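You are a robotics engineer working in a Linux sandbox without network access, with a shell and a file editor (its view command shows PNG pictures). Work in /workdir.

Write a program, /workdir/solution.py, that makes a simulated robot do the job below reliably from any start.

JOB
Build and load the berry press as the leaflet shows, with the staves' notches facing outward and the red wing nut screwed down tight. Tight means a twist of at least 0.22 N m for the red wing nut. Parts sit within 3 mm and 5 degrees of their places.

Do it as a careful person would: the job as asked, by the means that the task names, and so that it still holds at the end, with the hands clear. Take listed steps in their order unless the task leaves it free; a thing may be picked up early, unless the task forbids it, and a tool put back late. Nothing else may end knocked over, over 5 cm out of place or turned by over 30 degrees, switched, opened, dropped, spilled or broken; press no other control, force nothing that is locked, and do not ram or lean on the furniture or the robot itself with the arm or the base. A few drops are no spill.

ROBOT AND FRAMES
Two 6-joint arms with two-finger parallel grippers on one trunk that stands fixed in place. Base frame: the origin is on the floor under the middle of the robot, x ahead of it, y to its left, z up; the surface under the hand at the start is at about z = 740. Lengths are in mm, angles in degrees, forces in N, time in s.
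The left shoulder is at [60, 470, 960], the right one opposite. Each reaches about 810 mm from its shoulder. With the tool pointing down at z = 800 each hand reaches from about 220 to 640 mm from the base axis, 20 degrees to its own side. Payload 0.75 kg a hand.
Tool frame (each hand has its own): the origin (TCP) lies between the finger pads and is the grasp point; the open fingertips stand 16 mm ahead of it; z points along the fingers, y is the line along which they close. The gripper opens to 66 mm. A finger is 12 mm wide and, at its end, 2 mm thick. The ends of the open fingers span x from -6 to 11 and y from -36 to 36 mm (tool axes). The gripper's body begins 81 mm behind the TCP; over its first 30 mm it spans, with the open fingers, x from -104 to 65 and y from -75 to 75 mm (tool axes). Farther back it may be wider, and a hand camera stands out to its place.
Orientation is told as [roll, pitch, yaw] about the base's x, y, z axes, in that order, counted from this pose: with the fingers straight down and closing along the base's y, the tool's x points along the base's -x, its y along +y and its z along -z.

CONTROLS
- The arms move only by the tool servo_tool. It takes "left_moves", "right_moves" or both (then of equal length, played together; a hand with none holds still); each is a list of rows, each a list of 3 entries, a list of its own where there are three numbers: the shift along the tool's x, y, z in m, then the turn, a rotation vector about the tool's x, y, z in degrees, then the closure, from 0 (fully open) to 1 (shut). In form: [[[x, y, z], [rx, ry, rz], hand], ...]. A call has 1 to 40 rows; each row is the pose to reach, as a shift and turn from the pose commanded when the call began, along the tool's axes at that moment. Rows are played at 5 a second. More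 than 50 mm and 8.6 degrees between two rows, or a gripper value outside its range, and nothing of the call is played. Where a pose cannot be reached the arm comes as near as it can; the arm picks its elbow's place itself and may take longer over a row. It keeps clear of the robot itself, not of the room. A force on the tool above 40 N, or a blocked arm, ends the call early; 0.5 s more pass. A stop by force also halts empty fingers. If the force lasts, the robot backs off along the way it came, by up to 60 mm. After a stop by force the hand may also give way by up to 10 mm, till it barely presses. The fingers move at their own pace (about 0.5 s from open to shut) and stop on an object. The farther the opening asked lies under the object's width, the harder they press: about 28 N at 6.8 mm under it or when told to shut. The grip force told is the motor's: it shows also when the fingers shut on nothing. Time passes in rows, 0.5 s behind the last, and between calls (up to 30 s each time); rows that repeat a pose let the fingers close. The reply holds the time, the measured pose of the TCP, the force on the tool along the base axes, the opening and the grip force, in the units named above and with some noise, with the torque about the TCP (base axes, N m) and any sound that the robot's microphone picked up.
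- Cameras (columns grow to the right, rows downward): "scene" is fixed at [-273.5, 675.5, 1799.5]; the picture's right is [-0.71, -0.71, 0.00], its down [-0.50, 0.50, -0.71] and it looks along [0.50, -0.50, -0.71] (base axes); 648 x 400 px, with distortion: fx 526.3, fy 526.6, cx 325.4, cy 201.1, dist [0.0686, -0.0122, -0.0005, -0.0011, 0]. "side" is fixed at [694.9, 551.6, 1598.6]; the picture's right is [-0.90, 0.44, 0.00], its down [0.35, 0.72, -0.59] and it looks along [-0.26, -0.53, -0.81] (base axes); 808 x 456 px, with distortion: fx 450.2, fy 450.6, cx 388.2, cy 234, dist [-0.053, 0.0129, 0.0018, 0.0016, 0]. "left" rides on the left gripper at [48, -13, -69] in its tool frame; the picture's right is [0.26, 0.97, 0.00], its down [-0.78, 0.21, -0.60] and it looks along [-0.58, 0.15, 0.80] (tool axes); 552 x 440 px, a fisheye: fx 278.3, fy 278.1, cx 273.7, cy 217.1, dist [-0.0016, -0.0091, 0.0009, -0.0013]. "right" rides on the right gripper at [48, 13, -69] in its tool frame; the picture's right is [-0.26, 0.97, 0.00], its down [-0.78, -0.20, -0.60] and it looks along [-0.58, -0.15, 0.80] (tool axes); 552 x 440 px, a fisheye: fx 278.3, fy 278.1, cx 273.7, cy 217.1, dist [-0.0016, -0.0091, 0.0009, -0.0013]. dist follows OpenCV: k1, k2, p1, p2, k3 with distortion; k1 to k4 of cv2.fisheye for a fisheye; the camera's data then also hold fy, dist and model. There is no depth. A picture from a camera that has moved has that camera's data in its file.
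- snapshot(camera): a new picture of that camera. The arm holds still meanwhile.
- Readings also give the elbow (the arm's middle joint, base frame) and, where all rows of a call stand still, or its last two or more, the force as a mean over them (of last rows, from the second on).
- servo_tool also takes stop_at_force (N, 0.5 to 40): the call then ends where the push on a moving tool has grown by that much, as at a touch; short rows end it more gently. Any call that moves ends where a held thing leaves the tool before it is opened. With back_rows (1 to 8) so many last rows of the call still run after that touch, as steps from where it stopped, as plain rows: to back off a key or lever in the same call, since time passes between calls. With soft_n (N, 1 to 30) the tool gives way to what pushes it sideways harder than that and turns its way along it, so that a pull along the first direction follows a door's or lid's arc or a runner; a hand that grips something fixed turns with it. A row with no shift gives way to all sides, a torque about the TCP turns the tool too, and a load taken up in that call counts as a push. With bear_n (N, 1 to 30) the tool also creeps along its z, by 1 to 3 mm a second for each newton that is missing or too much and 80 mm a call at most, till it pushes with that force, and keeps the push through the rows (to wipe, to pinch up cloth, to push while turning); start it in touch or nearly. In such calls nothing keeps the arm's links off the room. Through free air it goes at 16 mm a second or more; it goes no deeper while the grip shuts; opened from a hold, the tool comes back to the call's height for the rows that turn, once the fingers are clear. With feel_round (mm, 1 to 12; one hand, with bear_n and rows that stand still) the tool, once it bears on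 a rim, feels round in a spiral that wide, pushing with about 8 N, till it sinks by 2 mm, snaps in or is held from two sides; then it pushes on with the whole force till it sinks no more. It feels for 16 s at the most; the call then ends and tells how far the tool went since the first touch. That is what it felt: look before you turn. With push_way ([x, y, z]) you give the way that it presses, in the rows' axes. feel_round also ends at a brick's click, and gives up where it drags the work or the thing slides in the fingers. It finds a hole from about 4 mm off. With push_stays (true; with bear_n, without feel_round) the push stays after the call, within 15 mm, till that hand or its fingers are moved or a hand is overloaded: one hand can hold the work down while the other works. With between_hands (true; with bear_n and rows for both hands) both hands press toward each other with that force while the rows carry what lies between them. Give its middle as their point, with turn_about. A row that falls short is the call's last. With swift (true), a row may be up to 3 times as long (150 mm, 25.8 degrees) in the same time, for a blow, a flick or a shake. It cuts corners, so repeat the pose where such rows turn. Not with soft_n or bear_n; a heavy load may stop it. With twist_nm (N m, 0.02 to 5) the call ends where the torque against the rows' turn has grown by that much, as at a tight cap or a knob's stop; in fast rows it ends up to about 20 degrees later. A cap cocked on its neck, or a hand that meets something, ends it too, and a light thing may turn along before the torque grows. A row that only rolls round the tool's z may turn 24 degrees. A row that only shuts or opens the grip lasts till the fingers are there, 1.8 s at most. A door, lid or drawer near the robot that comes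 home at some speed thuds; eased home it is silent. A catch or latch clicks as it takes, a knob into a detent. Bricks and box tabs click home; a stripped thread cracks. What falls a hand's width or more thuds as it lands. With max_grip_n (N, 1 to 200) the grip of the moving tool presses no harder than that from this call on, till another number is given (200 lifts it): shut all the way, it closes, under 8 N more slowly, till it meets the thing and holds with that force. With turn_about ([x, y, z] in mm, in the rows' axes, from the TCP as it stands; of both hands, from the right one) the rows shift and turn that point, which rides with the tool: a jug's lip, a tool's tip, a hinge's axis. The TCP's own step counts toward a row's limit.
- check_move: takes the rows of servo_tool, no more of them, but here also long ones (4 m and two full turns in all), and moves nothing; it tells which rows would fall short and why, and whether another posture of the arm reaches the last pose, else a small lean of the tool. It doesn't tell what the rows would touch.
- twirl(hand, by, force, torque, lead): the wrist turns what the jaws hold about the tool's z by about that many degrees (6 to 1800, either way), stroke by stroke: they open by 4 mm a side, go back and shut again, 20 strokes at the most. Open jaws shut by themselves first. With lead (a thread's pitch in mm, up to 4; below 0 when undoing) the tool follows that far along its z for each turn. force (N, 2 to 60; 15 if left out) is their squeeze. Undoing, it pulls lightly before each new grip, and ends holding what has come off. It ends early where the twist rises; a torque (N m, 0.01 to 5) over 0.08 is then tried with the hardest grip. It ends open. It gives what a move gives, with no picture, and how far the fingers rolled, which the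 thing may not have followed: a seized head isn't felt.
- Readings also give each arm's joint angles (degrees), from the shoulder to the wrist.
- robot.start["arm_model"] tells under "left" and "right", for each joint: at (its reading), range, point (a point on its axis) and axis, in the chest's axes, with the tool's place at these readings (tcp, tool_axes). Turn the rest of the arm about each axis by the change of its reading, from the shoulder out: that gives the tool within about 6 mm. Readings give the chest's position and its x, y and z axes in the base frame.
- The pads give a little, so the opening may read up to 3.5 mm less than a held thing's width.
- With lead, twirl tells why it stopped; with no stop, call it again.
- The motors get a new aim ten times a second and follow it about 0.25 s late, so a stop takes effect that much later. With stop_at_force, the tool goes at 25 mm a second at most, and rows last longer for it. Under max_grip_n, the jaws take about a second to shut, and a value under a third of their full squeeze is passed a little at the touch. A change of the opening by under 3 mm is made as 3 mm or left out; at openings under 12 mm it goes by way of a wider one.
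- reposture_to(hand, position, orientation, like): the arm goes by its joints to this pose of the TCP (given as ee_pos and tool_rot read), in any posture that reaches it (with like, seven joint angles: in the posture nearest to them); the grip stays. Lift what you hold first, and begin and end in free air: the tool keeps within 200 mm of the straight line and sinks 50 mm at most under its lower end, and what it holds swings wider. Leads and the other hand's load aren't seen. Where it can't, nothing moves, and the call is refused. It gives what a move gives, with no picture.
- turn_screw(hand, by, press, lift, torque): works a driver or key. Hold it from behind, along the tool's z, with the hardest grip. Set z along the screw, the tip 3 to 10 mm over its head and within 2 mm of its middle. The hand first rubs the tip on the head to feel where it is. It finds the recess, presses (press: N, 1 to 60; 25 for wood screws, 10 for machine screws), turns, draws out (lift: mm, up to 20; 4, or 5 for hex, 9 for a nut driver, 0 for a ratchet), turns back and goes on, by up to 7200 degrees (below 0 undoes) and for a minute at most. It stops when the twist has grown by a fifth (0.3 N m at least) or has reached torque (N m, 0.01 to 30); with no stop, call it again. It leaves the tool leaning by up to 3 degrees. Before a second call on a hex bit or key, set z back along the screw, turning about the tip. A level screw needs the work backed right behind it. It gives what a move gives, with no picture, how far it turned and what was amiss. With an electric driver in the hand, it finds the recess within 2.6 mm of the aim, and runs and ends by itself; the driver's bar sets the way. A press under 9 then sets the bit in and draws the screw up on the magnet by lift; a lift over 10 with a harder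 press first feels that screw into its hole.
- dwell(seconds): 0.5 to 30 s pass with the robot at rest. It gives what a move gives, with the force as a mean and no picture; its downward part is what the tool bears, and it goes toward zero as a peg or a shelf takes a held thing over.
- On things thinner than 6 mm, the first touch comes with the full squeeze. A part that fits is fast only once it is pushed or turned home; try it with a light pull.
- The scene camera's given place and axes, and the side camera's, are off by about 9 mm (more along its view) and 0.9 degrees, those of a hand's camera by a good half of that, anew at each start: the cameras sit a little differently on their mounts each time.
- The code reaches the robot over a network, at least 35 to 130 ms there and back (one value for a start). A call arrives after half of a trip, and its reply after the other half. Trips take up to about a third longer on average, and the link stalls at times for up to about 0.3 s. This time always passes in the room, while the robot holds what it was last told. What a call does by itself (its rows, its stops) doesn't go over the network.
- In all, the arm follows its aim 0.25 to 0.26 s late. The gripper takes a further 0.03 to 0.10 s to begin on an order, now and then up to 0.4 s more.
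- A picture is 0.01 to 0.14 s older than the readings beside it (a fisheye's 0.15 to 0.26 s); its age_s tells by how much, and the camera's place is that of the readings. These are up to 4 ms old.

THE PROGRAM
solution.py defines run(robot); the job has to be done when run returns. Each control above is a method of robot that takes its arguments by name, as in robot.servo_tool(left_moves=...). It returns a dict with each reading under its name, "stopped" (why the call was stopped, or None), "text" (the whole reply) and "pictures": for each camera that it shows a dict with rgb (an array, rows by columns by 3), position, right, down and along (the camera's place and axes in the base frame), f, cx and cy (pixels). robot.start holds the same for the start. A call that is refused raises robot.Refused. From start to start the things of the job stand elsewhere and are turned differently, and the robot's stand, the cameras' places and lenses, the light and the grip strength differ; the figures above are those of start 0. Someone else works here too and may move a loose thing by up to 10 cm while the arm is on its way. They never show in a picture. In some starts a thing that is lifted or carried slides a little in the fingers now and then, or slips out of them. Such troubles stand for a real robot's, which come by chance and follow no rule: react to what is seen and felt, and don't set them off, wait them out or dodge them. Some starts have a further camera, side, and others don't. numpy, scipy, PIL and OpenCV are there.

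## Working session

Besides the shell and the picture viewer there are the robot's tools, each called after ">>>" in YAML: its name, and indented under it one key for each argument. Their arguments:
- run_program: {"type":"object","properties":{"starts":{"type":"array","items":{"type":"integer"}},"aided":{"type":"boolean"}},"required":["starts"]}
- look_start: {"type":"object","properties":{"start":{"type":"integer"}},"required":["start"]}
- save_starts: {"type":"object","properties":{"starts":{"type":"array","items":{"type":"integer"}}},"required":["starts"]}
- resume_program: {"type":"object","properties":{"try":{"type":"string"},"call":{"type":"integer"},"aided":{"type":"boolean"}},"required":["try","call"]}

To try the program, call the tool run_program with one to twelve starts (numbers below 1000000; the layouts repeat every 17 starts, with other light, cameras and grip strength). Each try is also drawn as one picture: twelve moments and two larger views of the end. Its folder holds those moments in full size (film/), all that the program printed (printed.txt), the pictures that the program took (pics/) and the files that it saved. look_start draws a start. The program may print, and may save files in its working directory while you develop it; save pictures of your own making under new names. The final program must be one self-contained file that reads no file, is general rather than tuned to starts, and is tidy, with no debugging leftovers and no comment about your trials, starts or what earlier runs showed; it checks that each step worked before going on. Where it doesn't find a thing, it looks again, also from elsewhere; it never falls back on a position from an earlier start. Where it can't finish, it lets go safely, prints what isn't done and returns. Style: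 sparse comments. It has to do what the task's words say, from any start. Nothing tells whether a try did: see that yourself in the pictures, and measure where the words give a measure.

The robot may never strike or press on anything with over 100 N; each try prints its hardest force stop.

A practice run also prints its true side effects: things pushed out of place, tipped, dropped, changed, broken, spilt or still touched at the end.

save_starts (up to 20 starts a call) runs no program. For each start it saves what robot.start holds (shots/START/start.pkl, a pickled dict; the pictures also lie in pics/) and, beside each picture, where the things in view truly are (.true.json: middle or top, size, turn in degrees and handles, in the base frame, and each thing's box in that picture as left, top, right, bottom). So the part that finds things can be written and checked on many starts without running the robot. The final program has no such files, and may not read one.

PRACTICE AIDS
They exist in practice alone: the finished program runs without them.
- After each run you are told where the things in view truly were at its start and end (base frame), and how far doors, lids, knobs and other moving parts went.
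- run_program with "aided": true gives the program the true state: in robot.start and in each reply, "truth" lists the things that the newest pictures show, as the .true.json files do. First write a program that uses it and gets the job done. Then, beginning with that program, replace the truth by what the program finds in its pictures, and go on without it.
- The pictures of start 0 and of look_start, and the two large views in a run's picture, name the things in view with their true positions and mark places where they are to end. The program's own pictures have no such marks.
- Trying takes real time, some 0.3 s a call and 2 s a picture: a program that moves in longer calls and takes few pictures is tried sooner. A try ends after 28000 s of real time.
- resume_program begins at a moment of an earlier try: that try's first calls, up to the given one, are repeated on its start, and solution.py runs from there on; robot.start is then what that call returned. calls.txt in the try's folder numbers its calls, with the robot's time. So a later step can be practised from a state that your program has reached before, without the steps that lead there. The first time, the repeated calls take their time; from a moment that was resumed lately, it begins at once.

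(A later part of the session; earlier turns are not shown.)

```bash
cd /workdir && ./lg 035_start109 'TESTDROP|RECOVER|PASS|move |study|RESULT|STOP|SHORT|NO FREE|gripped|sight' | cut -c1-135 | tail -42; echo; ./lg 035_start114 'TESTDROP|RECOVER|PASS|move |study|RESULT|STOP|SHORT|NO FREE|gripped|sight|DRAG' | cut -c1-135 | tail -26
```

```text
[69 133] PASS cost 26.6 664 [393.8 54.1 838.9] [53, 53]
[69 133] move right 366 lean 21 [348.4 -225.8 759] [348.4 -225.8 759] False
[71 148] sight pulp bag score 0.77 merit 0.62 [0.1 -1.6 -2.3 -0.6 0.2 1] [0.7 0.1 2.3 0.1 0.3 0.1]
[75 154] gripped 61.60 62 21.90 [0 0 0 -0.1 0.1 -0.2]
[80 166] sight pulp bag score 0.67 merit 0.50 [0.3 0.7 -1.2 0 0.4 3.3] [-0.3 -0.1 0.3 0 0 0]
[83 172] gripped 37.40 36.50 22.30 [1 0.6 -1.6 0.4 0 0]
[98 202] RESULT pulp bag lean 89 -> 0 moves 1
[101 211] sight pulp bag score 0.61 merit 0.48 [-2.1 -0.7 0 0 0 -1.7] [0 -1 3 0.1 0.1 0]
[104 216] gripped 37.40 36.50 22.20 [0.5 0.7 -0.1 -0.1 0 0.1]
[108 224] RECOVER pulp bag held dropped [441.4 -301 879.4] 0.00
[128 252] study pulp bag [470.4 -333 744] 5 0.79 0.47 473.30 [474.4 -320.7 752.5] lean 95 TRUE [2.4 -1.7 -6.5] tilt 90
[128 252] PASS cost 23.4 896 [431.9 -85.6 844.6] [45, 45]
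[128 252] move right 484 lean 10 [464.2 -291.6 757.7] [464.2 -291.6 757.7] False
[130 265] sight pulp bag score 0.82 merit 0.67 [0.9 1.2 -3.8 -0.8 -2.4 -1.3] [0.2 0.6 1 0 -0.1 0]
[134 271] gripped 61.90 62 22.30 [0.4 0.4 -0.7 0.1 0 -0.2]
[139 283] sight pulp bag score 0.55 merit 0.29 [2.9 2.5 2.2 1.7 1.5 -0.1] [-0.4 -1.7 -0.5 0 -0.1 0]
[143 290] gripped 36.40 34.70 22.80 [1.3 0 -0.4 -0.1 -0.3 0]
[158 316] RESULT pulp bag lean 85 -> 0 moves 1
[161 323] sight pulp bag score 0.76 merit 0.48 [-2.1 0.7 0 0 0 -0.2] [0.9 0.4 1.3 -0.1 0 0]
[166 331] gripped 37.40 36.50 21.40 [1 -1.2 0.7 -0.1 -0.1 -0.3]
[169 338] TESTDROP 13
[169 338] RECOVER pulp bag held dropped [483.1 418.2 922.9] 0.00
[189 366] study pulp bag [509.2 361.2 744] 5 0.73 0.23 402.66 [502.5 366.9 774.9] lean 71 TRUE [7.5 -1.1 -5.1] tilt 71
[189 366] PASS cost 23.7 771 [468.1 15.4 844.4] [45, 45]
[189 366] move left 385 lean 26 [474.1 374.3 767.9] [474.1 374.3 767.9] False
[191 379] sight pulp bag score 0.75 merit 0.50 [-1.3 -0.3 1.3 1.4 0.8 2.4] [0.1 0.6 -0.3 0 -0.1 0]
[196 386] gripped 61.60 62 21.90 [2.1 -0.7 0 0 -0.2 0.1]
[201 396] sight pulp bag score 0.76 merit 0.51 [0.1 -0.7 -3.6 -1.9 0.3 -0.8] [-0.2 0.2 0.9 0.1 0 0]
[206 404] gripped 36.40 34.70 21.70 [1.2 0.3 1.2 0.6 -0.9 0]
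[220 428] RESULT pulp bag lean 71 -> 0 moves 1
[223 436] sight pulp bag score 0.74 merit 0.54 [0.5 -1.3 0 0 0 0.8] [-0.6 -0.2 3.1 0.1 0.3 0]
[228 443] gripped 37.40 36.50 22.10 [-0.2 0 -1.6 0 0.2 0]
[231 450] TESTDROP 12
[231 450] RECOVER pulp bag held dropped [481.3 458.4 930.5] 0.00
[251 478] study pulp bag [510 443.6 744] 5 0.81 0.33 557.16 [524 453.4 752.6] lean 89 TRUE [9 0.4 -6.4] tilt 90
[251 478] PASS cost 23.3 786 [511.9 15.4 844.4] [45, 45]
[251 478] move left 463 lean 1 [494.9 442.7 758.8] [494.9 442.7 758.8] False
[253 493] sight pulp bag score 0.74 merit 0.55 [-1.9 1.6 -2.7 0 -0.2 3.6] [0.4 1 0.7 0 0 0]
[257 499] gripped 61.60 62 23.00 [1.2 0.6 -0.4 -0.2 -0.2 -0.3]
[263 514] sight pulp bag score 0.74 merit 0.50 [0.5 -0.3 -3.9 1.1 1.8 -1.1] [-0.1 0.2 1 0 0 0]
[269 522] gripped 36.00 34.70 21.80 [0.5 -0.3 -0.7 -0.2 -0.1 -0.2]
[283 547] RESULT pulp bag lean 89 -> 0 moves 1

[160 302] sight pulp bag score 0.77 merit 0.60 [1.1 -0.4 -4.9 -1.3 1.9 -0.8] [0.5 -0.1 1.2 -0.1 0.1 0]
[164 308] gripped 61.40 62 33.20 [-0.9 -0.3 0.1 0 0.1 -0.3]
[169 319] sight pulp bag score 0.68 merit 0.44 [-1.5 -0.5 -2.4 3.5 1.7 -0.1] [0.7 -0.2 0.6 -0.1 0 0]
[172 324] gripped 35.80 34.70 32.80 [0.2 0.4 -0.9 0 -0.1 -0.2]
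[186 347] RESULT pulp bag lean 89 -> 0 moves 1
[188 350] sight pulp bag score 0.70 merit 0.60 [-0.3 -0.2 0 0 0 0.8] [0 -0.2 4.7 0.1 0.1 0]
[192 357] gripped 37.20 36.50 32.80 [1.4 1.3 -0.1 0.2 -0.1 -0.5]
[196 364] RECOVER pulp bag held dropped [502.3 -480.8 905.8] 0.00
[216 391] study pulp bag [456 -449.7 744] 5 0.81 0.39 557.35 [455.5 -459.1 752.9] lean 89 TRUE [7.5 -2.1 -6.1] tilt 90
[216 391] PASS cost 23.5 575 [468.5 -14.1 842.7] [50, 50]
[216 391] move right 464 lean 11 [429.5 -442.3 762.2] [429.5 -442.3 762.2] False
[219 408] sight pulp bag score 0.81 merit 0.57 [0.6 0.5 -6.9 3.4 0.3 0] [0.1 -0.3 1.7 0 -0.1 0]
[222 412] STOPPED stopped in row 6 (right hand): the force on the tool passed its limit at 46 N (the readings are from after the stop);
[222 412] RECOVER None [441.9 -486.6 783.7] 66.00
[225 417] PASS cost 24.5 628 [468.1 -15.4 844.4] [45, 45]
[225 417] move right 475 lean 5 [429.4 -441.5 757.1] [429.4 -441.5 757.1] False
[228 429] sight pulp bag score 0.70 merit 0.52 [-0.4 -0.5 -0.5 1.5 -1.3 0.1] [-0.1 0.3 0.1 -0.1 0 0]
[230 432] STOPPED stopped in row 6 (right hand): the force on the tool passed its limit at 47 N (the readings are from after the stop);
[230 432] RECOVER None [448.5 -472 783.5] 66.00
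[233 436] PASS cost 26.3 583 [308.5 55.9 912.7] [50, 50]
[233 436] move right 495 lean 12 [429.6 -442.2 757.4] [429.6 -442.2 757.4] False
[235 444] sight pulp bag score 0.69 merit 0.53 [-0.6 0.3 -0.8 -2.4 -1.8 -0.4] [0.2 0.2 0.2 0 0.1 0]
[239 450] gripped 61.40 62 33.00 [0.7 -0.3 0.4 0.2 0 0.7]
[244 465] sight pulp bag score 0.65 merit 0.33 [-1.8 0.2 1.5 -0.9 0.8 1.4] [-0.5 0.6 -0.4 0 0.1 0]
[249 472] gripped 37.20 36.50 33.20 [1.2 0 0.2 0 0 0]
[263 496] RESULT pulp bag lean 89 -> 0 moves 3
```

View /workdir/runs/035_start109/film.png

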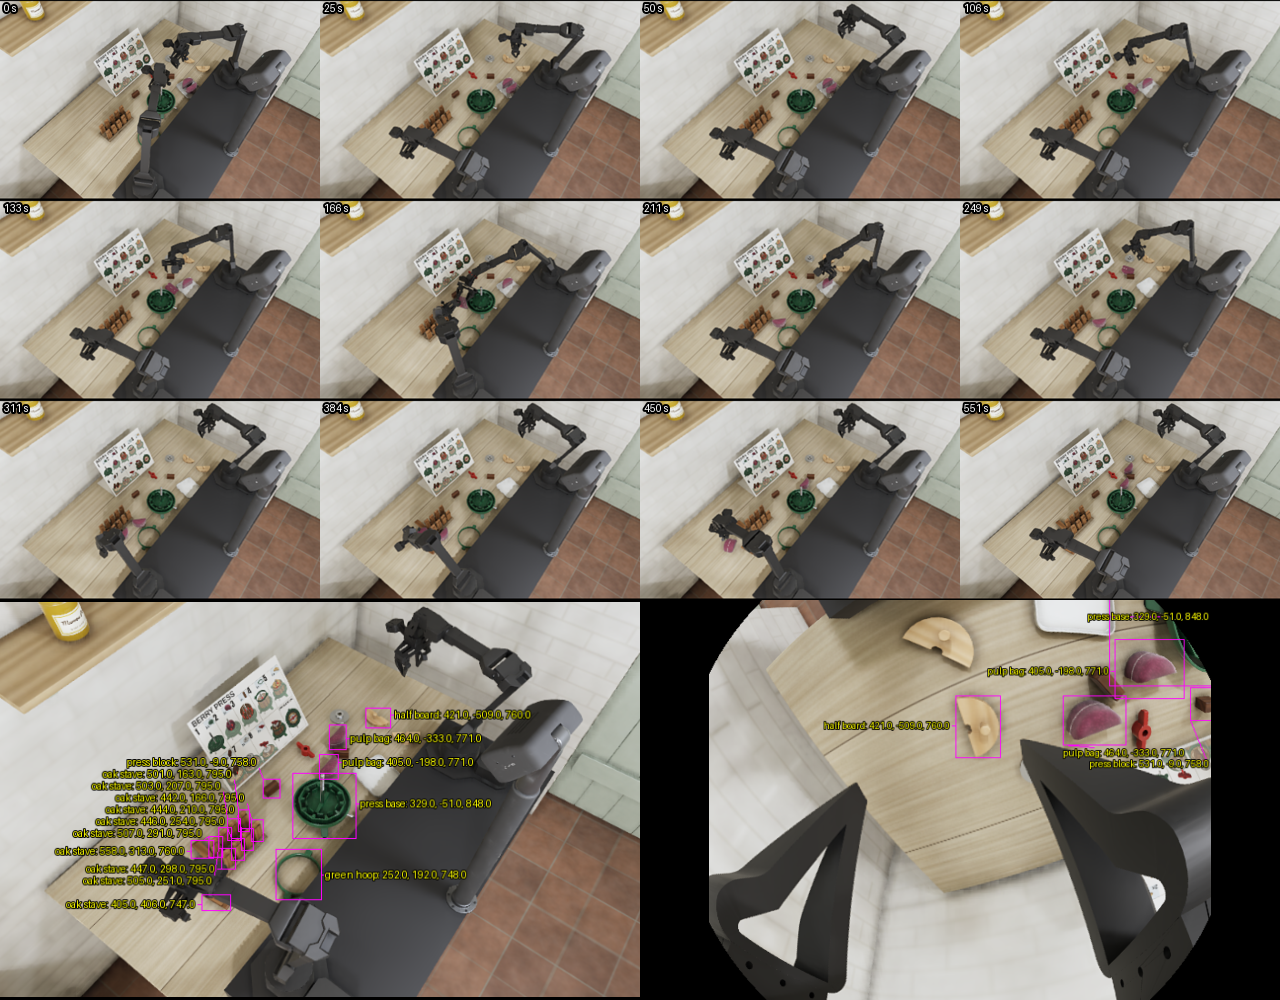

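```bash
cd /workdir; python3 build.py final && awk 'length>120' solution.py | wc -l && awk 'length>130' solution.py | wc -l; awk 'length>140' solution.py | wc -l; cat build.py; cat src/10_geom.py src/15_kin.py src/18_shape.py src/30_view.py
```

```text
2452 lines
74
25
4
"""build.py [final | RUN CALL] [extra.py]"""
import sys,glob,re
src=''.join(open(f).read() for f in sorted(glob.glob('/workdir/src/*.py'))); a=sys.argv[1:]
if a[:1]==['final']:
    src=''.join(l for l in src.splitlines(True) if not l.rstrip().endswith('#D'))
else:
    if a and a[-1].endswith('.py'): src+='\n'+open(a.pop()).read()
    h=open('/workdir/dev/harness.py').read()
    if a: h=h.replace('RESUME = None','RESUME = %r'%('%s/ck/%s.pkl'%(glob.glob('/workdir/runs/%s*'%a[0])[0],a[1])))
    src+=h
compile(src,'solution.py','exec'); open('/workdir/solution.py','w').write(src); print(src.count('\n'),'lines')
from collections import Counter, namedtuple
from contextlib import contextmanager
from copy import copy
from functools import lru_cache, partial
from itertools import islice, permutations, product
from operator import itemgetter

import numpy as np
import cv2
from scipy.ndimage import maximum_filter1d
from scipy.optimize import least_squares
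from scipy.spatial import ConvexHull, cKDTree
from scipy.spatial.transform import Rotation

TABLE = 740.0
EX, EY, EZ = np.eye(3)
first = itemgetter(0)


# ---------------------------------------------------------------- geometry

def unit(v):
    v = np.asarray(v, float)
    return v / (np.linalg.norm(v, axis=-1, keepdims=True) + 1e-12)


def norm(v):
    return float(np.linalg.norm(v))


def wrap(a, period=360.0):
    return (a + period / 2) % period - period / 2


def heading(v):
    return float(np.degrees(np.arctan2(v[1], v[0])))


def polar(angle, r=1.0, z=0.0):
    return np.array([r * np.cos(np.radians(angle)), r * np.sin(np.radians(angle)), z])


def pose(x=0.0, y=0.0, z=0.0, yaw=0.0):
    T = turn(EZ * yaw)
    T[:3, 3] = x, y, z
    return T


def turn(rotvec):
    T = np.eye(4)
    T[:3, :3] = cv2.Rodrigues(np.radians(rotvec))[0]
    return T


def motion(d):
    """Pose from a shift (mm) and a rotation vector (degrees)."""
    T = turn(d[3:])
    T[:3, 3] = d[:3]
    return T


def offset(T):
    return np.r_[T[:3, 3], Rotation.from_matrix(T[:3, :3]).as_rotvec(degrees=True)]


def inv(T):
    M = np.eye(4)
    M[:3, :3] = T[:3, :3].T
    M[:3, 3] = -T[:3, :3].T @ T[:3, 3]
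    return M


def apply(T, P):
    return np.asarray(P, float) @ T[:3, :3].T + T[:3, 3]


def shifted(T, d):
    M = T.copy()
    M[:3, 3] += d
    return M


def yaw_of(T):
    return heading(T[:3, 0])


def lean_of(T):
    return float(np.degrees(np.arccos(np.clip(T[2, 2], -1, 1))))


def gap(A, B):
    """Distance and angle between two poses."""
    d = offset(inv(A) @ B)
    return norm(d[:3]), norm(d[3:])


# ---------------------------------------------------------------- kinematics

SHOULDER = {'left': np.array([60.0, 470.0, 960.0]), 'right': np.array([60.0, -470.0, 960.0])}
DOWN = turn(EY * 180)
UPPER, FORE, HAND = np.array([59.55, 0, 300.0]), 300.0, 199.8
REACH = 590.0
PLATFORM = np.array([160.0, 838.0])  # its front face and its top


def forward(side, q):
    T = pose(*SHOULDER[side], q[0]) @ turn(EY * q[1]) @ pose(*UPPER) @ turn(EY * q[2]) @ pose(z=FORE, yaw=q[3])
    return T @ turn(EY * q[4]) @ pose(z=HAND, yaw=q[5])


def wrist(side, T):
    return T[:3, 3] - HAND * T[:3, 2] - SHOULDER[side]


def joints(side, T):
    w, upper, bend = wrist(side, T), norm(UPPER), np.arctan2(UPPER[0], UPPER[2])
    elbow = np.arccos(np.clip((w @ w - upper ** 2 - FORE ** 2) / (2 * FORE * upper), -1, 1))
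    lift = np.arctan2(np.hypot(w[0], w[1]), w[2]) - np.arctan2(FORE * np.sin(elbow), upper + FORE * np.cos(elbow))
    q = np.r_[heading(w), np.degrees([lift - bend, elbow + bend])]
    M = (inv(pose(yaw=q[0]) @ turn(EY * (q[1] + q[2]))) @ T)[:3, :3]
    return np.r_[q, heading(M[:, 2]), np.degrees(np.arccos(np.clip(M[2, 2], -1, 1))), heading(M[2] * [-1, 1, 1])]


def change(A, B):
    """Shift and turn from pose A to pose B, along the base axes."""
    return np.r_[B[:3, 3] - A[:3, 3], Rotation.from_matrix(B[:3, :3] @ A[:3, :3].T).as_rotvec(degrees=True)]


def jacobian(side, q):
    T = forward(side, q)
    return np.transpose([change(T, forward(side, q + 0.01 * e)) / 0.01 for e in np.eye(6)])


# ---------------------------------------------------------------- shapes

class Shape:
    """Convex pieces and turned profiles, with points along their edges."""

    def __init__(self, colour=None):
        self.colour, self.cover = colour, self
        self.edges = np.zeros((0, 14))
        self.hulls, self.cones, self.corners, self.faces, self.skins = [], [], [], [], {}

    def add_edges(self, P, T, Na, Nb, crease, weight):
        n = len(P)
        cols = [np.broadcast_to(c, (n, 3)) for c in (P, T, Na, Nb)]
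        self.edges = np.vstack([self.edges, np.c_[(*cols, np.full(n, crease), np.full(n, weight))]])

    def hull(self, points, step=4.0, weight=1.0, sharp=20.0, keep=None):
        points = np.asarray(points, float)
        h = ConvexHull(points)
        self.hulls.append(h.equations[np.unique(h.equations.round(4), axis=0, return_index=True)[1]])
        self.corners.append(points[h.vertices])
        self.faces.extend(points[h.simplices])
        for i, tri in enumerate(h.simplices if weight else []):
            for k, j in enumerate(h.neighbors[i]):
                na, nb = h.equations[i, :3], h.equations[j, :3]
                if j < i or na @ nb > 0.9999:
                    continue
                a, b = points[np.delete(tri, k)]
                n = int(norm(b - a) / step + 0.7)
                if n and (keep is None or keep(a, b)):
                    P = a + np.outer((np.arange(n) + 0.5) / n, b - a)
                    self.add_edges(P, unit(b - a), na, nb, na @ nb < np.cos(np.radians(sharp)), weight)
        return self

    def box(self, x, y, z, at=np.eye(4), **options):
        return self.hull(apply(at, [(a, b, c) for a in x for b in y for c in z]), **options)

    def prism(self, section, x, at=np.eye(4), **options):
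        """A section in y and z, drawn out along x."""
        return self.hull(apply(at, [(a, b, c) for a in x for b, c in section]), **options)

    def lathe(self, profile, centre=(0.0, 0.0), step=4.0, weight=1.0, sharp=20.0, hide=()):
        """A closed profile of (r, z), counterclockwise, turned about an upright axis."""
        prof = np.asarray(profile, float)
        side = unit(np.roll(prof, -1, 0) - prof)
        normals = np.c_[side[:, 1], -side[:, 0]]
        for i, (r, z) in enumerate(prof):
            nxt = prof[(i + 1) % len(prof)]
            if max(r, nxt[0]) > 0:
                self.cones.append([*centre, r, z, *nxt, *normals[i], step, weight])
            if r > 0:
                n = int(2 * np.pi * r / step) + 6
                a = (np.arange(n) + 0.37 * i) * 2 * np.pi / n
                out = np.c_[np.cos(a), np.sin(a), 0 * a]
                P = out * r + [*centre, z]
                na, nb = (out * m[0] + EZ * m[1] for m in (normals[i - 1], normals[i]))
                self.corners.append(P[::max(1, n // 16)])
                if weight and i not in hide:
                    crease = normals[i - 1] @ normals[i] < np.cos(np.radians(sharp))
                    self.add_edges(P, np.cross(EZ, out), na, nb, crease, weight)
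        return self

    def outline(self, eye):
        """Edge points that face the eye: place, direction, outward normal (0 at creases), weight."""
        E = self.edges
        to_eye = unit(eye - E[:, :3])
        fa, fb = (E[:, 6:9] * to_eye).sum(1), (E[:, 9:12] * to_eye).sum(1)
        rim = fa * fb < 0
        ok = rim | ((E[:, 12] > 0) & (np.minimum(fa, fb) > 0))
        rows = [np.c_[E[:, :6], unit(E[:, 6:9] + E[:, 9:12]) * rim[:, None], E[:, 13]][ok]]
        for cx, cy, r0, z0, r1, z1, a, b, step, weight in self.cones:
            e = eye - [cx, cy, 0]
            c = (r0 - b * (e[2] - z0) / a) / np.hypot(e[0], e[1] + 1e-9) if a > 0.3 and weight else 2
            n = int(np.hypot(r1 - r0, z1 - z0) / step + 0.5)
            for s in (-1, 1) if abs(c) < 1 and n else ():
                out = polar(heading(e) + s * np.degrees(np.arccos(c)))
                p0, p1 = out * r0 + [cx, cy, z0], out * r1 + [cx, cy, z1]
                P = p0 + np.outer((np.arange(n) + 0.5) / n, p1 - p0)
                rows.append(np.c_[P, np.tile(np.r_[unit(p1 - p0), out * a + EZ * b, weight], (n, 1))])
        return np.vstack(rows)

    def hides(self, eye, P, slack=0.5):
        """Which of the points lie behind this shape as seen from the eye."""
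        hidden = np.zeros(len(P), bool)
        D = P - eye
        length = np.linalg.norm(D, axis=1)
        D = D / length[:, None]
        mid, size = self.ball()
        along = D @ (mid - eye)
        near = np.flatnonzero((norm(mid - eye) ** 2 - along ** 2 < size ** 2) & (length > along - size))
        D, end, hit = D[near], length[near] - slack, hidden[near]
        with np.errstate(divide='ignore', invalid='ignore'):
            for planes in self.hulls if len(near) else ():
                rate = D @ planes[:, :3].T
                t = -(planes[:, :3] @ eye + planes[:, 3] + 0.05) / rate
                enter, leave = np.where(rate < 0, t, 0).max(1), np.where(rate >= 0, t, 1e9).min(1)
                hit |= enter < np.minimum(leave, end)
            for cx, cy, r0, z0, r1, z1, a, b, _, _ in self.cones if len(near) else ():
                e = eye - [cx, cy, 0]
                if abs(a) < 1e-6:
                    roots = [(z0 - e[2]) / D[:, 2]]
                else:
                    k, m = r0 - b * (e[2] - z0) / a, -b * D[:, 2] / a
                    A, B = (D[:, :2] ** 2).sum(1) - m * m, D[:, :2] @ e[:2] - k * m
                    root = np.sqrt(B * B - A * (e[:2] @ e[:2] - k * k) - 1e-3)
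                    roots = [(-B - root) / A, (-B + root) / A]
                for t in roots:
                    X = e + D * t[:, None]
                    s = (np.hypot(X[:, 0], X[:, 1]) - r0) / (r1 - r0) if abs(a) < 1e-6 else (X[:, 2] - z0) / (z1 - z0)
                    hit |= (t > 0) & (t < end - slack) & (s >= 0) & (s <= 1)
        hidden[near] = hit
        return hidden

    def ball(self):
        if not hasattr(self, 'points'):
            self.points = np.vstack(self.corners)
            self.middle = (self.points.min(0) + self.points.max(0)) / 2
            self.size = np.linalg.norm(self.points - self.middle, axis=1).max() + 2
        return self.middle, self.size

    def skin(self, step):
        """Points all over the surface, about a step apart."""
        if step not in self.skins:
            P = []
            for a, b, c in self.faces:
                n = int(max(norm(a - b), norm(b - c), norm(c - a)) / step * 1.5) + 1
                u, v = np.triu_indices(n + 1)
                P.append(a + np.outer(u, b - c) / n + np.outer(v, c - a) / n)
            for cx, cy, r0, z0, r1, z1, *_ in self.cones:
                for r, z in np.linspace((r0, z0), (r1, z1), int(np.hypot(r1 - r0, z1 - z0) / step) + 2):
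                    a = np.linspace(0, 2 * np.pi, int(2 * np.pi * r / step) + 2)
                    P.append(np.c_[cx + r * np.cos(a), cy + r * np.sin(a), z + 0 * a])
            P = np.vstack(P)
            P = P[np.argsort(-np.linalg.norm(P - self.ball()[0], axis=1))]
            self.skins[step] = P[np.unique(np.floor(P / step), axis=0, return_index=True)[1]]
        return self.skins[step]


# ---------------------------------------------------------------- pictures

class Lens:
    def __init__(self, pic):
        self.f = np.array([pic['f'], pic.get('fy', pic['f'])])
        self.c = np.array([pic['cx'], pic['cy']])
        self.k = np.asarray(pic.get('dist', np.zeros(5)), float)
        self.fisheye = pic.get('model') == 'fisheye'
        self.size = np.array(pic['rgb'].shape[1::-1])

    def project(self, Q):
        k = self.k
        r = np.hypot(Q[..., 0], Q[..., 1]) + 1e-9
        if self.fisheye:
            a = np.minimum(np.arctan2(r, Q[..., 2]), 1.5)
            m = a * (1 + a ** 2 * (k[0] + a ** 2 * (k[1] + a ** 2 * (k[2] + a ** 2 * k[3]))))
        else:
            a = np.minimum(r / np.maximum(Q[..., 2], 1e-3), 1.5)
            m = a * (1 + a ** 2 * (k[0] + a ** 2 * k[1]))
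        return Q[..., :2] * (m / r)[..., None] * self.f + self.c

    def rays(self, uv):
        K = np.array([[self.f[0], 0, self.c[0]], [0, self.f[1], self.c[1]], [0, 0, 1]])
        undistort = cv2.fisheye.undistortPoints if self.fisheye else cv2.undistortPoints
        xy = undistort(np.asarray(uv, float).reshape(-1, 1, 2), K, self.k).reshape(-1, 2)
        return unit(np.c_[xy, np.ones(len(xy))])

    def inside(self, uv, margin=3):
        ok = (uv > margin).all(-1) & (uv < self.size - 1 - margin).all(-1)
        return ok & (np.linalg.norm((uv - self.c) / self.f, axis=-1) < 1.0) if self.fisheye else ok


def sample(image, uv):
    uv = np.asarray(uv, np.float32)
    flat = uv.reshape(-1, 2)
    rows = -(-len(flat) // 1024)
    grid = np.resize(flat, (max(rows, 1), 1024, 2)) if len(flat) else np.zeros((1, 1024, 2), np.float32)
    out = cv2.remap(image, grid, None, cv2.INTER_LINEAR, borderMode=cv2.BORDER_REPLICATE)
    return out.reshape(-1, *image.shape[2:])[:len(flat)].reshape(*uv.shape[:-1], *image.shape[2:])
```

```bash
cd /workdir && cat src/37_find.py src/38_calib.py; which black ruff yapf autopep8 pyflakes flake8 2>/dev/null; python3 --version
```

```text
def hunt(view, parts, starts, reach):
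    """For each start pose, the nearby level shift at which the outline best fences in the parts' colour."""
    colour = parts[0][0].colour
    blur = max(1.0, reach / 12)
    mask = cv2.GaussianBlur(view.mask(colour), (0, 0), blur)
    clear = view.clear()
    grid = np.stack(np.meshgrid(*[np.linspace(-reach, reach, 13)] * 2), -1).reshape(-1, 1, 2)
    found = []
    for T in starts:
        things = [(shape, T @ at, 1) for shape, at in parts]
        traces = [Trace(view, shape, at, things, False) for shape, at, _ in things]
        uv, normal = (np.vstack([getattr(t, name)[t.rim] for t in traces]) for name in ('uv', 'normal'))
        if len(uv) < 8:
            continue
        every = len(uv) // 120 + 1
        uv, normal = uv[::every] + grid, normal[::every] * 1.8 * blur
        match = ((sample(mask, uv - normal) - sample(mask, uv + normal)) * sample(clear, uv)).mean(1)
        middle = apply(T, parts[0][0].ball()[0])
        moved = view.on_level(view.project(middle) + grid[match.argmax()], middle[2])[0]
        found.append((match.max(), shifted(T, moved - middle)))
    return sorted(found, key=lambda f: -f[0])


def swing(view, body, steps):
    """Starts a body at that one of a grid of motions at which its outline best fences in its colour."""
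    shape, frame = body.parts[0][0], view.tool @ body.pivot if body.held else body.pivot
    trace = Trace(view, shape, body.placed(view), solids(view, [body]))
    if trace.rim.sum() < 8:
        return
    every = np.flatnonzero(trace.rim)[::trace.rim.sum() // 150 + 1]
    P, normal, weight = apply(inv(frame), trace.P[every]), trace.normal[every], trace.weight[every]
    mask, D = cv2.GaussianBlur(view.mask(shape.colour), (0, 0), 1.5), np.array(list(product(*steps)), float)
    turns = Rotation.from_rotvec(D[:, 3:], degrees=True).as_matrix()
    uv = view.project(apply(frame, P @ turns.transpose(0, 2, 1) + D[:, None, :3]))
    match = (sample(mask, uv - 2.5 * normal) - sample(mask, uv + 2.5 * normal)) @ weight / weight.sum()
    body.d = D[np.argmax(match - 0.01 * np.linalg.norm(D / body.sigma, axis=1))]


def span(reach, step):
    return np.arange(-reach, reach + step / 2, step)


def blobs(view, colour, level, least):
    """Where the patches of a colour lie at that level, and their areas in square millimetres."""
    mask = cv2.morphologyEx((view.mask(colour) * view.clear() > 0.5).astype(np.uint8), cv2.MORPH_OPEN, np.ones((3, 3)))
    _, _, stats, middles = cv2.connectedComponentsWithStats(mask)
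    found = []
    for pixels, uv in zip(stats[1:, cv2.CC_STAT_AREA], middles[1:]):
        p = view.on_level(uv, level)[0]
        scale = norm(p - view.camera[:3, 3]) / view.lens.f[0]
        if pixels * scale ** 2 > least and pixels > 40 and 120 < p[0] < 800 and abs(p[1]) < 750:
            found.append((p, pixels * scale ** 2, scale))
    return found


def merit(view, body):
    """How well a fitted body matches: its edges, the colour they fence in, and how much of it is in view."""
    things, eye = solids(view, [body]), view.camera[:3, 3]
    steps, shown = [[0]], []
    for shape, T, _ in things[:len(body.parts)]:
        trace, mask = Trace(view, shape, T, things), view.mask(shape.colour)
        steps.append((sample(mask, trace.uv - 3 * trace.normal) - sample(mask, trace.uv + 3 * trace.normal))[trace.rim])
        uv = view.project(apply(T, shape.skin(6)))
        shown.append((sample(view.clear(), uv) * view.lens.inside(uv)).mean())
    return body.score * np.concatenate(steps).mean() * np.mean(shown)


def appraise(view, kind, T, reach):
    """A body of that kind fitted near a pose on its level, with its merit."""
    tool, body = view.tool, Body(kind.parts, T, (8, 8, 0, 0, 0, 10))
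    fit(view, [body], (0, 0, 3, 0.3, 0.3, 0), reach)
    body.view, body.kind, body.merit = view, kind, merit(view, body) + max(0, body.score - 0.55)
    view.tool = tool
    return body


def spot(view, kind):
    """Bodies of a kind that the view shows on their level."""
    for p, area, scale in blobs(view, kind.shape.colour, kind.level + kind.middle[2], 0.35 * kind.radius ** 2):
        if area > 12 * kind.radius ** 2 or scale > 2.0:
            continue
        starts = [pose(p[0], p[1], kind.level, yaw) for yaw in range(0, kind.period, 15)]
        tried = []
        for match, T in hunt(view, kind.parts, starts, min(0.8 * kind.radius, 50) / scale):
            if match < 0.12 or len(tried) == 3:
                break
            if all(abs(wrap(yaw_of(T) - yaw_of(S), kind.period)) > 35 for S in tried):
                tried.append(T)
                T = hunt(view, kind.parts, [T @ pose(yaw=a) for a in (-6, 0, 6)], 12)[0][1]
                yield appraise(view, kind, T, int(3 + 6 / scale))


def spot_group(views, group, shifts):
    """The best match of a group of parts; as a row also matches when shifted by a part, the views vote on that."""
    found = sorted((body for view in views for body in spot(view, group)), key=lambda b: -b.merit)
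    if not found:
        return None
    witnesses = list(dict.fromkeys(b.view for b in found if norm(b.T[:3, 3] - found[0].T[:3, 3]) < 100))[:4]
    votes = [[appraise(view, group, found[0].T @ pose(x), 10) for view in witnesses] for x in shifts]
    return max(max(votes, key=lambda bodies: sum(b.merit for b in bodies)), key=lambda b: b.merit)


def table_front(views):
    """How near a thing may stand: a little behind the last edge across the table that is neither a seam nor a shadow."""
    across = np.arange(150, 400, 1.5)
    P, rows = np.stack(np.meshgrid(across, np.arange(-560, 560, 8.0), TABLE), -1)[:, :, 0], []
    for view in views:
        uv = view.project(P)
        sees = (sample(view.clear(), uv) > 0.99) & (np.linalg.norm(P - view.camera[:3, 3], axis=2) < 480)
        tones = cv2.blur(sample(view.tones, uv), (1, 5)) * [0.5, 3, 3]
        sharp = maximum_filter1d(np.linalg.norm(tones[:, 8:-5] - tones[:, 5:-8], axis=2), 7, axis=1)
        lasting = np.linalg.norm(tones[:, 13:] - tones[:, :-13], axis=2)
        rows.append(np.ma.array(np.minimum(sharp, lasting), mask=~(sees[:, 13:] & sees[:, :-13])))
    step = np.ma.median(np.ma.vstack(rows), 0).filled(0)
    return across[5:-8][step >= 0.75 * step.max()][-1] + 20


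def walls(views):
    """Points of the table where the leaflet or a wall stands."""
    P = np.stack(np.meshgrid(np.arange(564, 900, 6.0), np.arange(-800, 800, 6.0), TABLE), -1)[:, :, 0]
    wood, paper = np.zeros((2, *P.shape[:2]))
    for view in views:
        uv = view.project(P)
        sees = sample(view.clear(), uv) * view.lens.inside(uv) * (np.linalg.norm(P - view.camera[:3, 3], axis=2) < 750)
        wood += sees * sample(view.mask('table'), uv)
        paper += sees * sample(view.mask('paper'), uv)
    _, labels, stats, _ = cv2.connectedComponentsWithStats((paper > np.maximum(wood, 0.7)).astype(np.uint8))
    large = ((labels > 0) & (stats[labels, cv2.CC_STAT_AREA] > 300)).astype(np.uint8)
    return P[cv2.morphologyEx(large, cv2.MORPH_CLOSE, np.ones((9, 9))) > 0]


def sight_base(view, tool_sigma, facing=None):
    """The best match of the base in a view, as (merit, pose), or None; the view's tool pose is left as it was."""
    tool, best = view.tool, None
    yaws, turns = (range(0, 120, 12), (0, 120, 240)) if facing is None else ([facing], [0])
    for p, _, scale in blobs(view, 'green', TABLE + FLOOR, 7000):
        found = hunt(view, PRESS[:1], [pose(p[0], p[1], TABLE, yaw) for yaw in yaws], 40 / scale)
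        found = found and hunt(view, PRESS[:1], [found[0][1] @ pose(yaw=yaw) for yaw in span(12, 4)], 12 / scale)
        for yaw in turns if found and found[0][0] > 0.1 else ():
            body = Body(PRESS, found[0][1] @ pose(yaw=yaw), (12, 12, 0, 0, 0, 3))
            fit(view, [body], tool_sigma, reach=16)
            view.tool = tool
            if body.score > 0.55 and (best is None or body.score > best[1].score):
                best = (found[0][0] * body.score, body)
    return best and (best[0], best[1].T)


def calibrate(views):
    """The base's pose and both arms' joint offsets that agree with the survey's pictures."""
    loose = (10, 10, 10, 2.5, 2.5, 2.5)
    sightings = [(view, *found) for view in views for found in [sight_base(view, loose)] if found]
    if not sightings:
        return None, None

    def backing(T):
        return [(view, merit, S) for view, merit, S in sightings
                if norm(S[:3, 3] - T[:3, 3]) < 120 and abs(wrap(yaw_of(S) - yaw_of(T))) < 17]
    sightings = max((backing(T) for _, _, T in sightings), key=lambda group: sum(merit for _, merit, _ in group))
    seen = []
    for view, _, T in sightings:
        fit(view, [Body(PRESS, T)], loose, reach=12)
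        scatter = 9 * np.linalg.inv(view.knowledge) + np.diag([2, 2, 2, 0.4, 0.4, 0.4]) ** 2
        seen.append((view, inv(T) @ view.tool, np.linalg.cholesky(np.linalg.inv(scatter)).T))

    def unpack(x):
        return pose(x[0], x[1], TABLE, x[2]), dict(zip(SHOULDER, x[3:].reshape(2, 6)))

    def misses(x):
        base, offsets = unpack(x)
        return np.concatenate([weight @ change(forward(view.side, view.q + offsets[view.side]), base @ tool)
                               for view, tool, weight in seen] + [x[3:] / 2])
    T = sightings[0][2]
    return unpack(least_squares(misses, np.r_[T[:2, 3], yaw_of(T), np.zeros(12)], loss='soft_l1', f_scale=2).x)
Python 3.13.15
```

```bash
cd /workdir && ls && wc -l src/*.py && cat build.py && ls runs | tail -5
```

```text
build.py
dev
lg
pics
runs
shots
solution.py
src
start0
tmp
    94 src/10_geom.py
    37 src/15_kin.py
   137 src/18_shape.py
    41 src/20_shapes.py
    27 src/22_base.py
    97 src/24_parts.py
    41 src/30_view.py
    35 src/32_colours.py
   163 src/35_fit.py
   131 src/37_find.py
    44 src/38_calib.py
    87 src/39_seek.py
   191 src/40_arm.py
   228 src/45_plan.py
   369 src/50_bench.py
   241 src/55_planner.py
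   296 src/60_hands.py
   240 src/70_job.py
  2499 total
"""build.py [final | RUN CALL] [extra.py]"""
import sys,glob,re
src=''.join(open(f).read() for f in sorted(glob.glob('/workdir/src/*.py'))); a=sys.argv[1:]
if a[:1]==['final']:
    src=''.join(l for l in src.splitlines(True) if not l.rstrip().endswith('#D'))
else:
    if a and a[-1].endswith('.py'): src+='\n'+open(a.pop()).read()
    h=open('/workdir/dev/harness.py').read()
    if a: h=h.replace('RESUME = None','RESUME = %r'%('%s/ck/%s.pkl'%(glob.glob('/workdir/runs/%s*'%a[0])[0],a[1])))
    src+=h
compile(src,'solution.py','exec'); open('/workdir/solution.py','w').write(src); print(src.count('\n'),'lines')
034_start89
035_start105
035_start109
035_start112
035_start114
```

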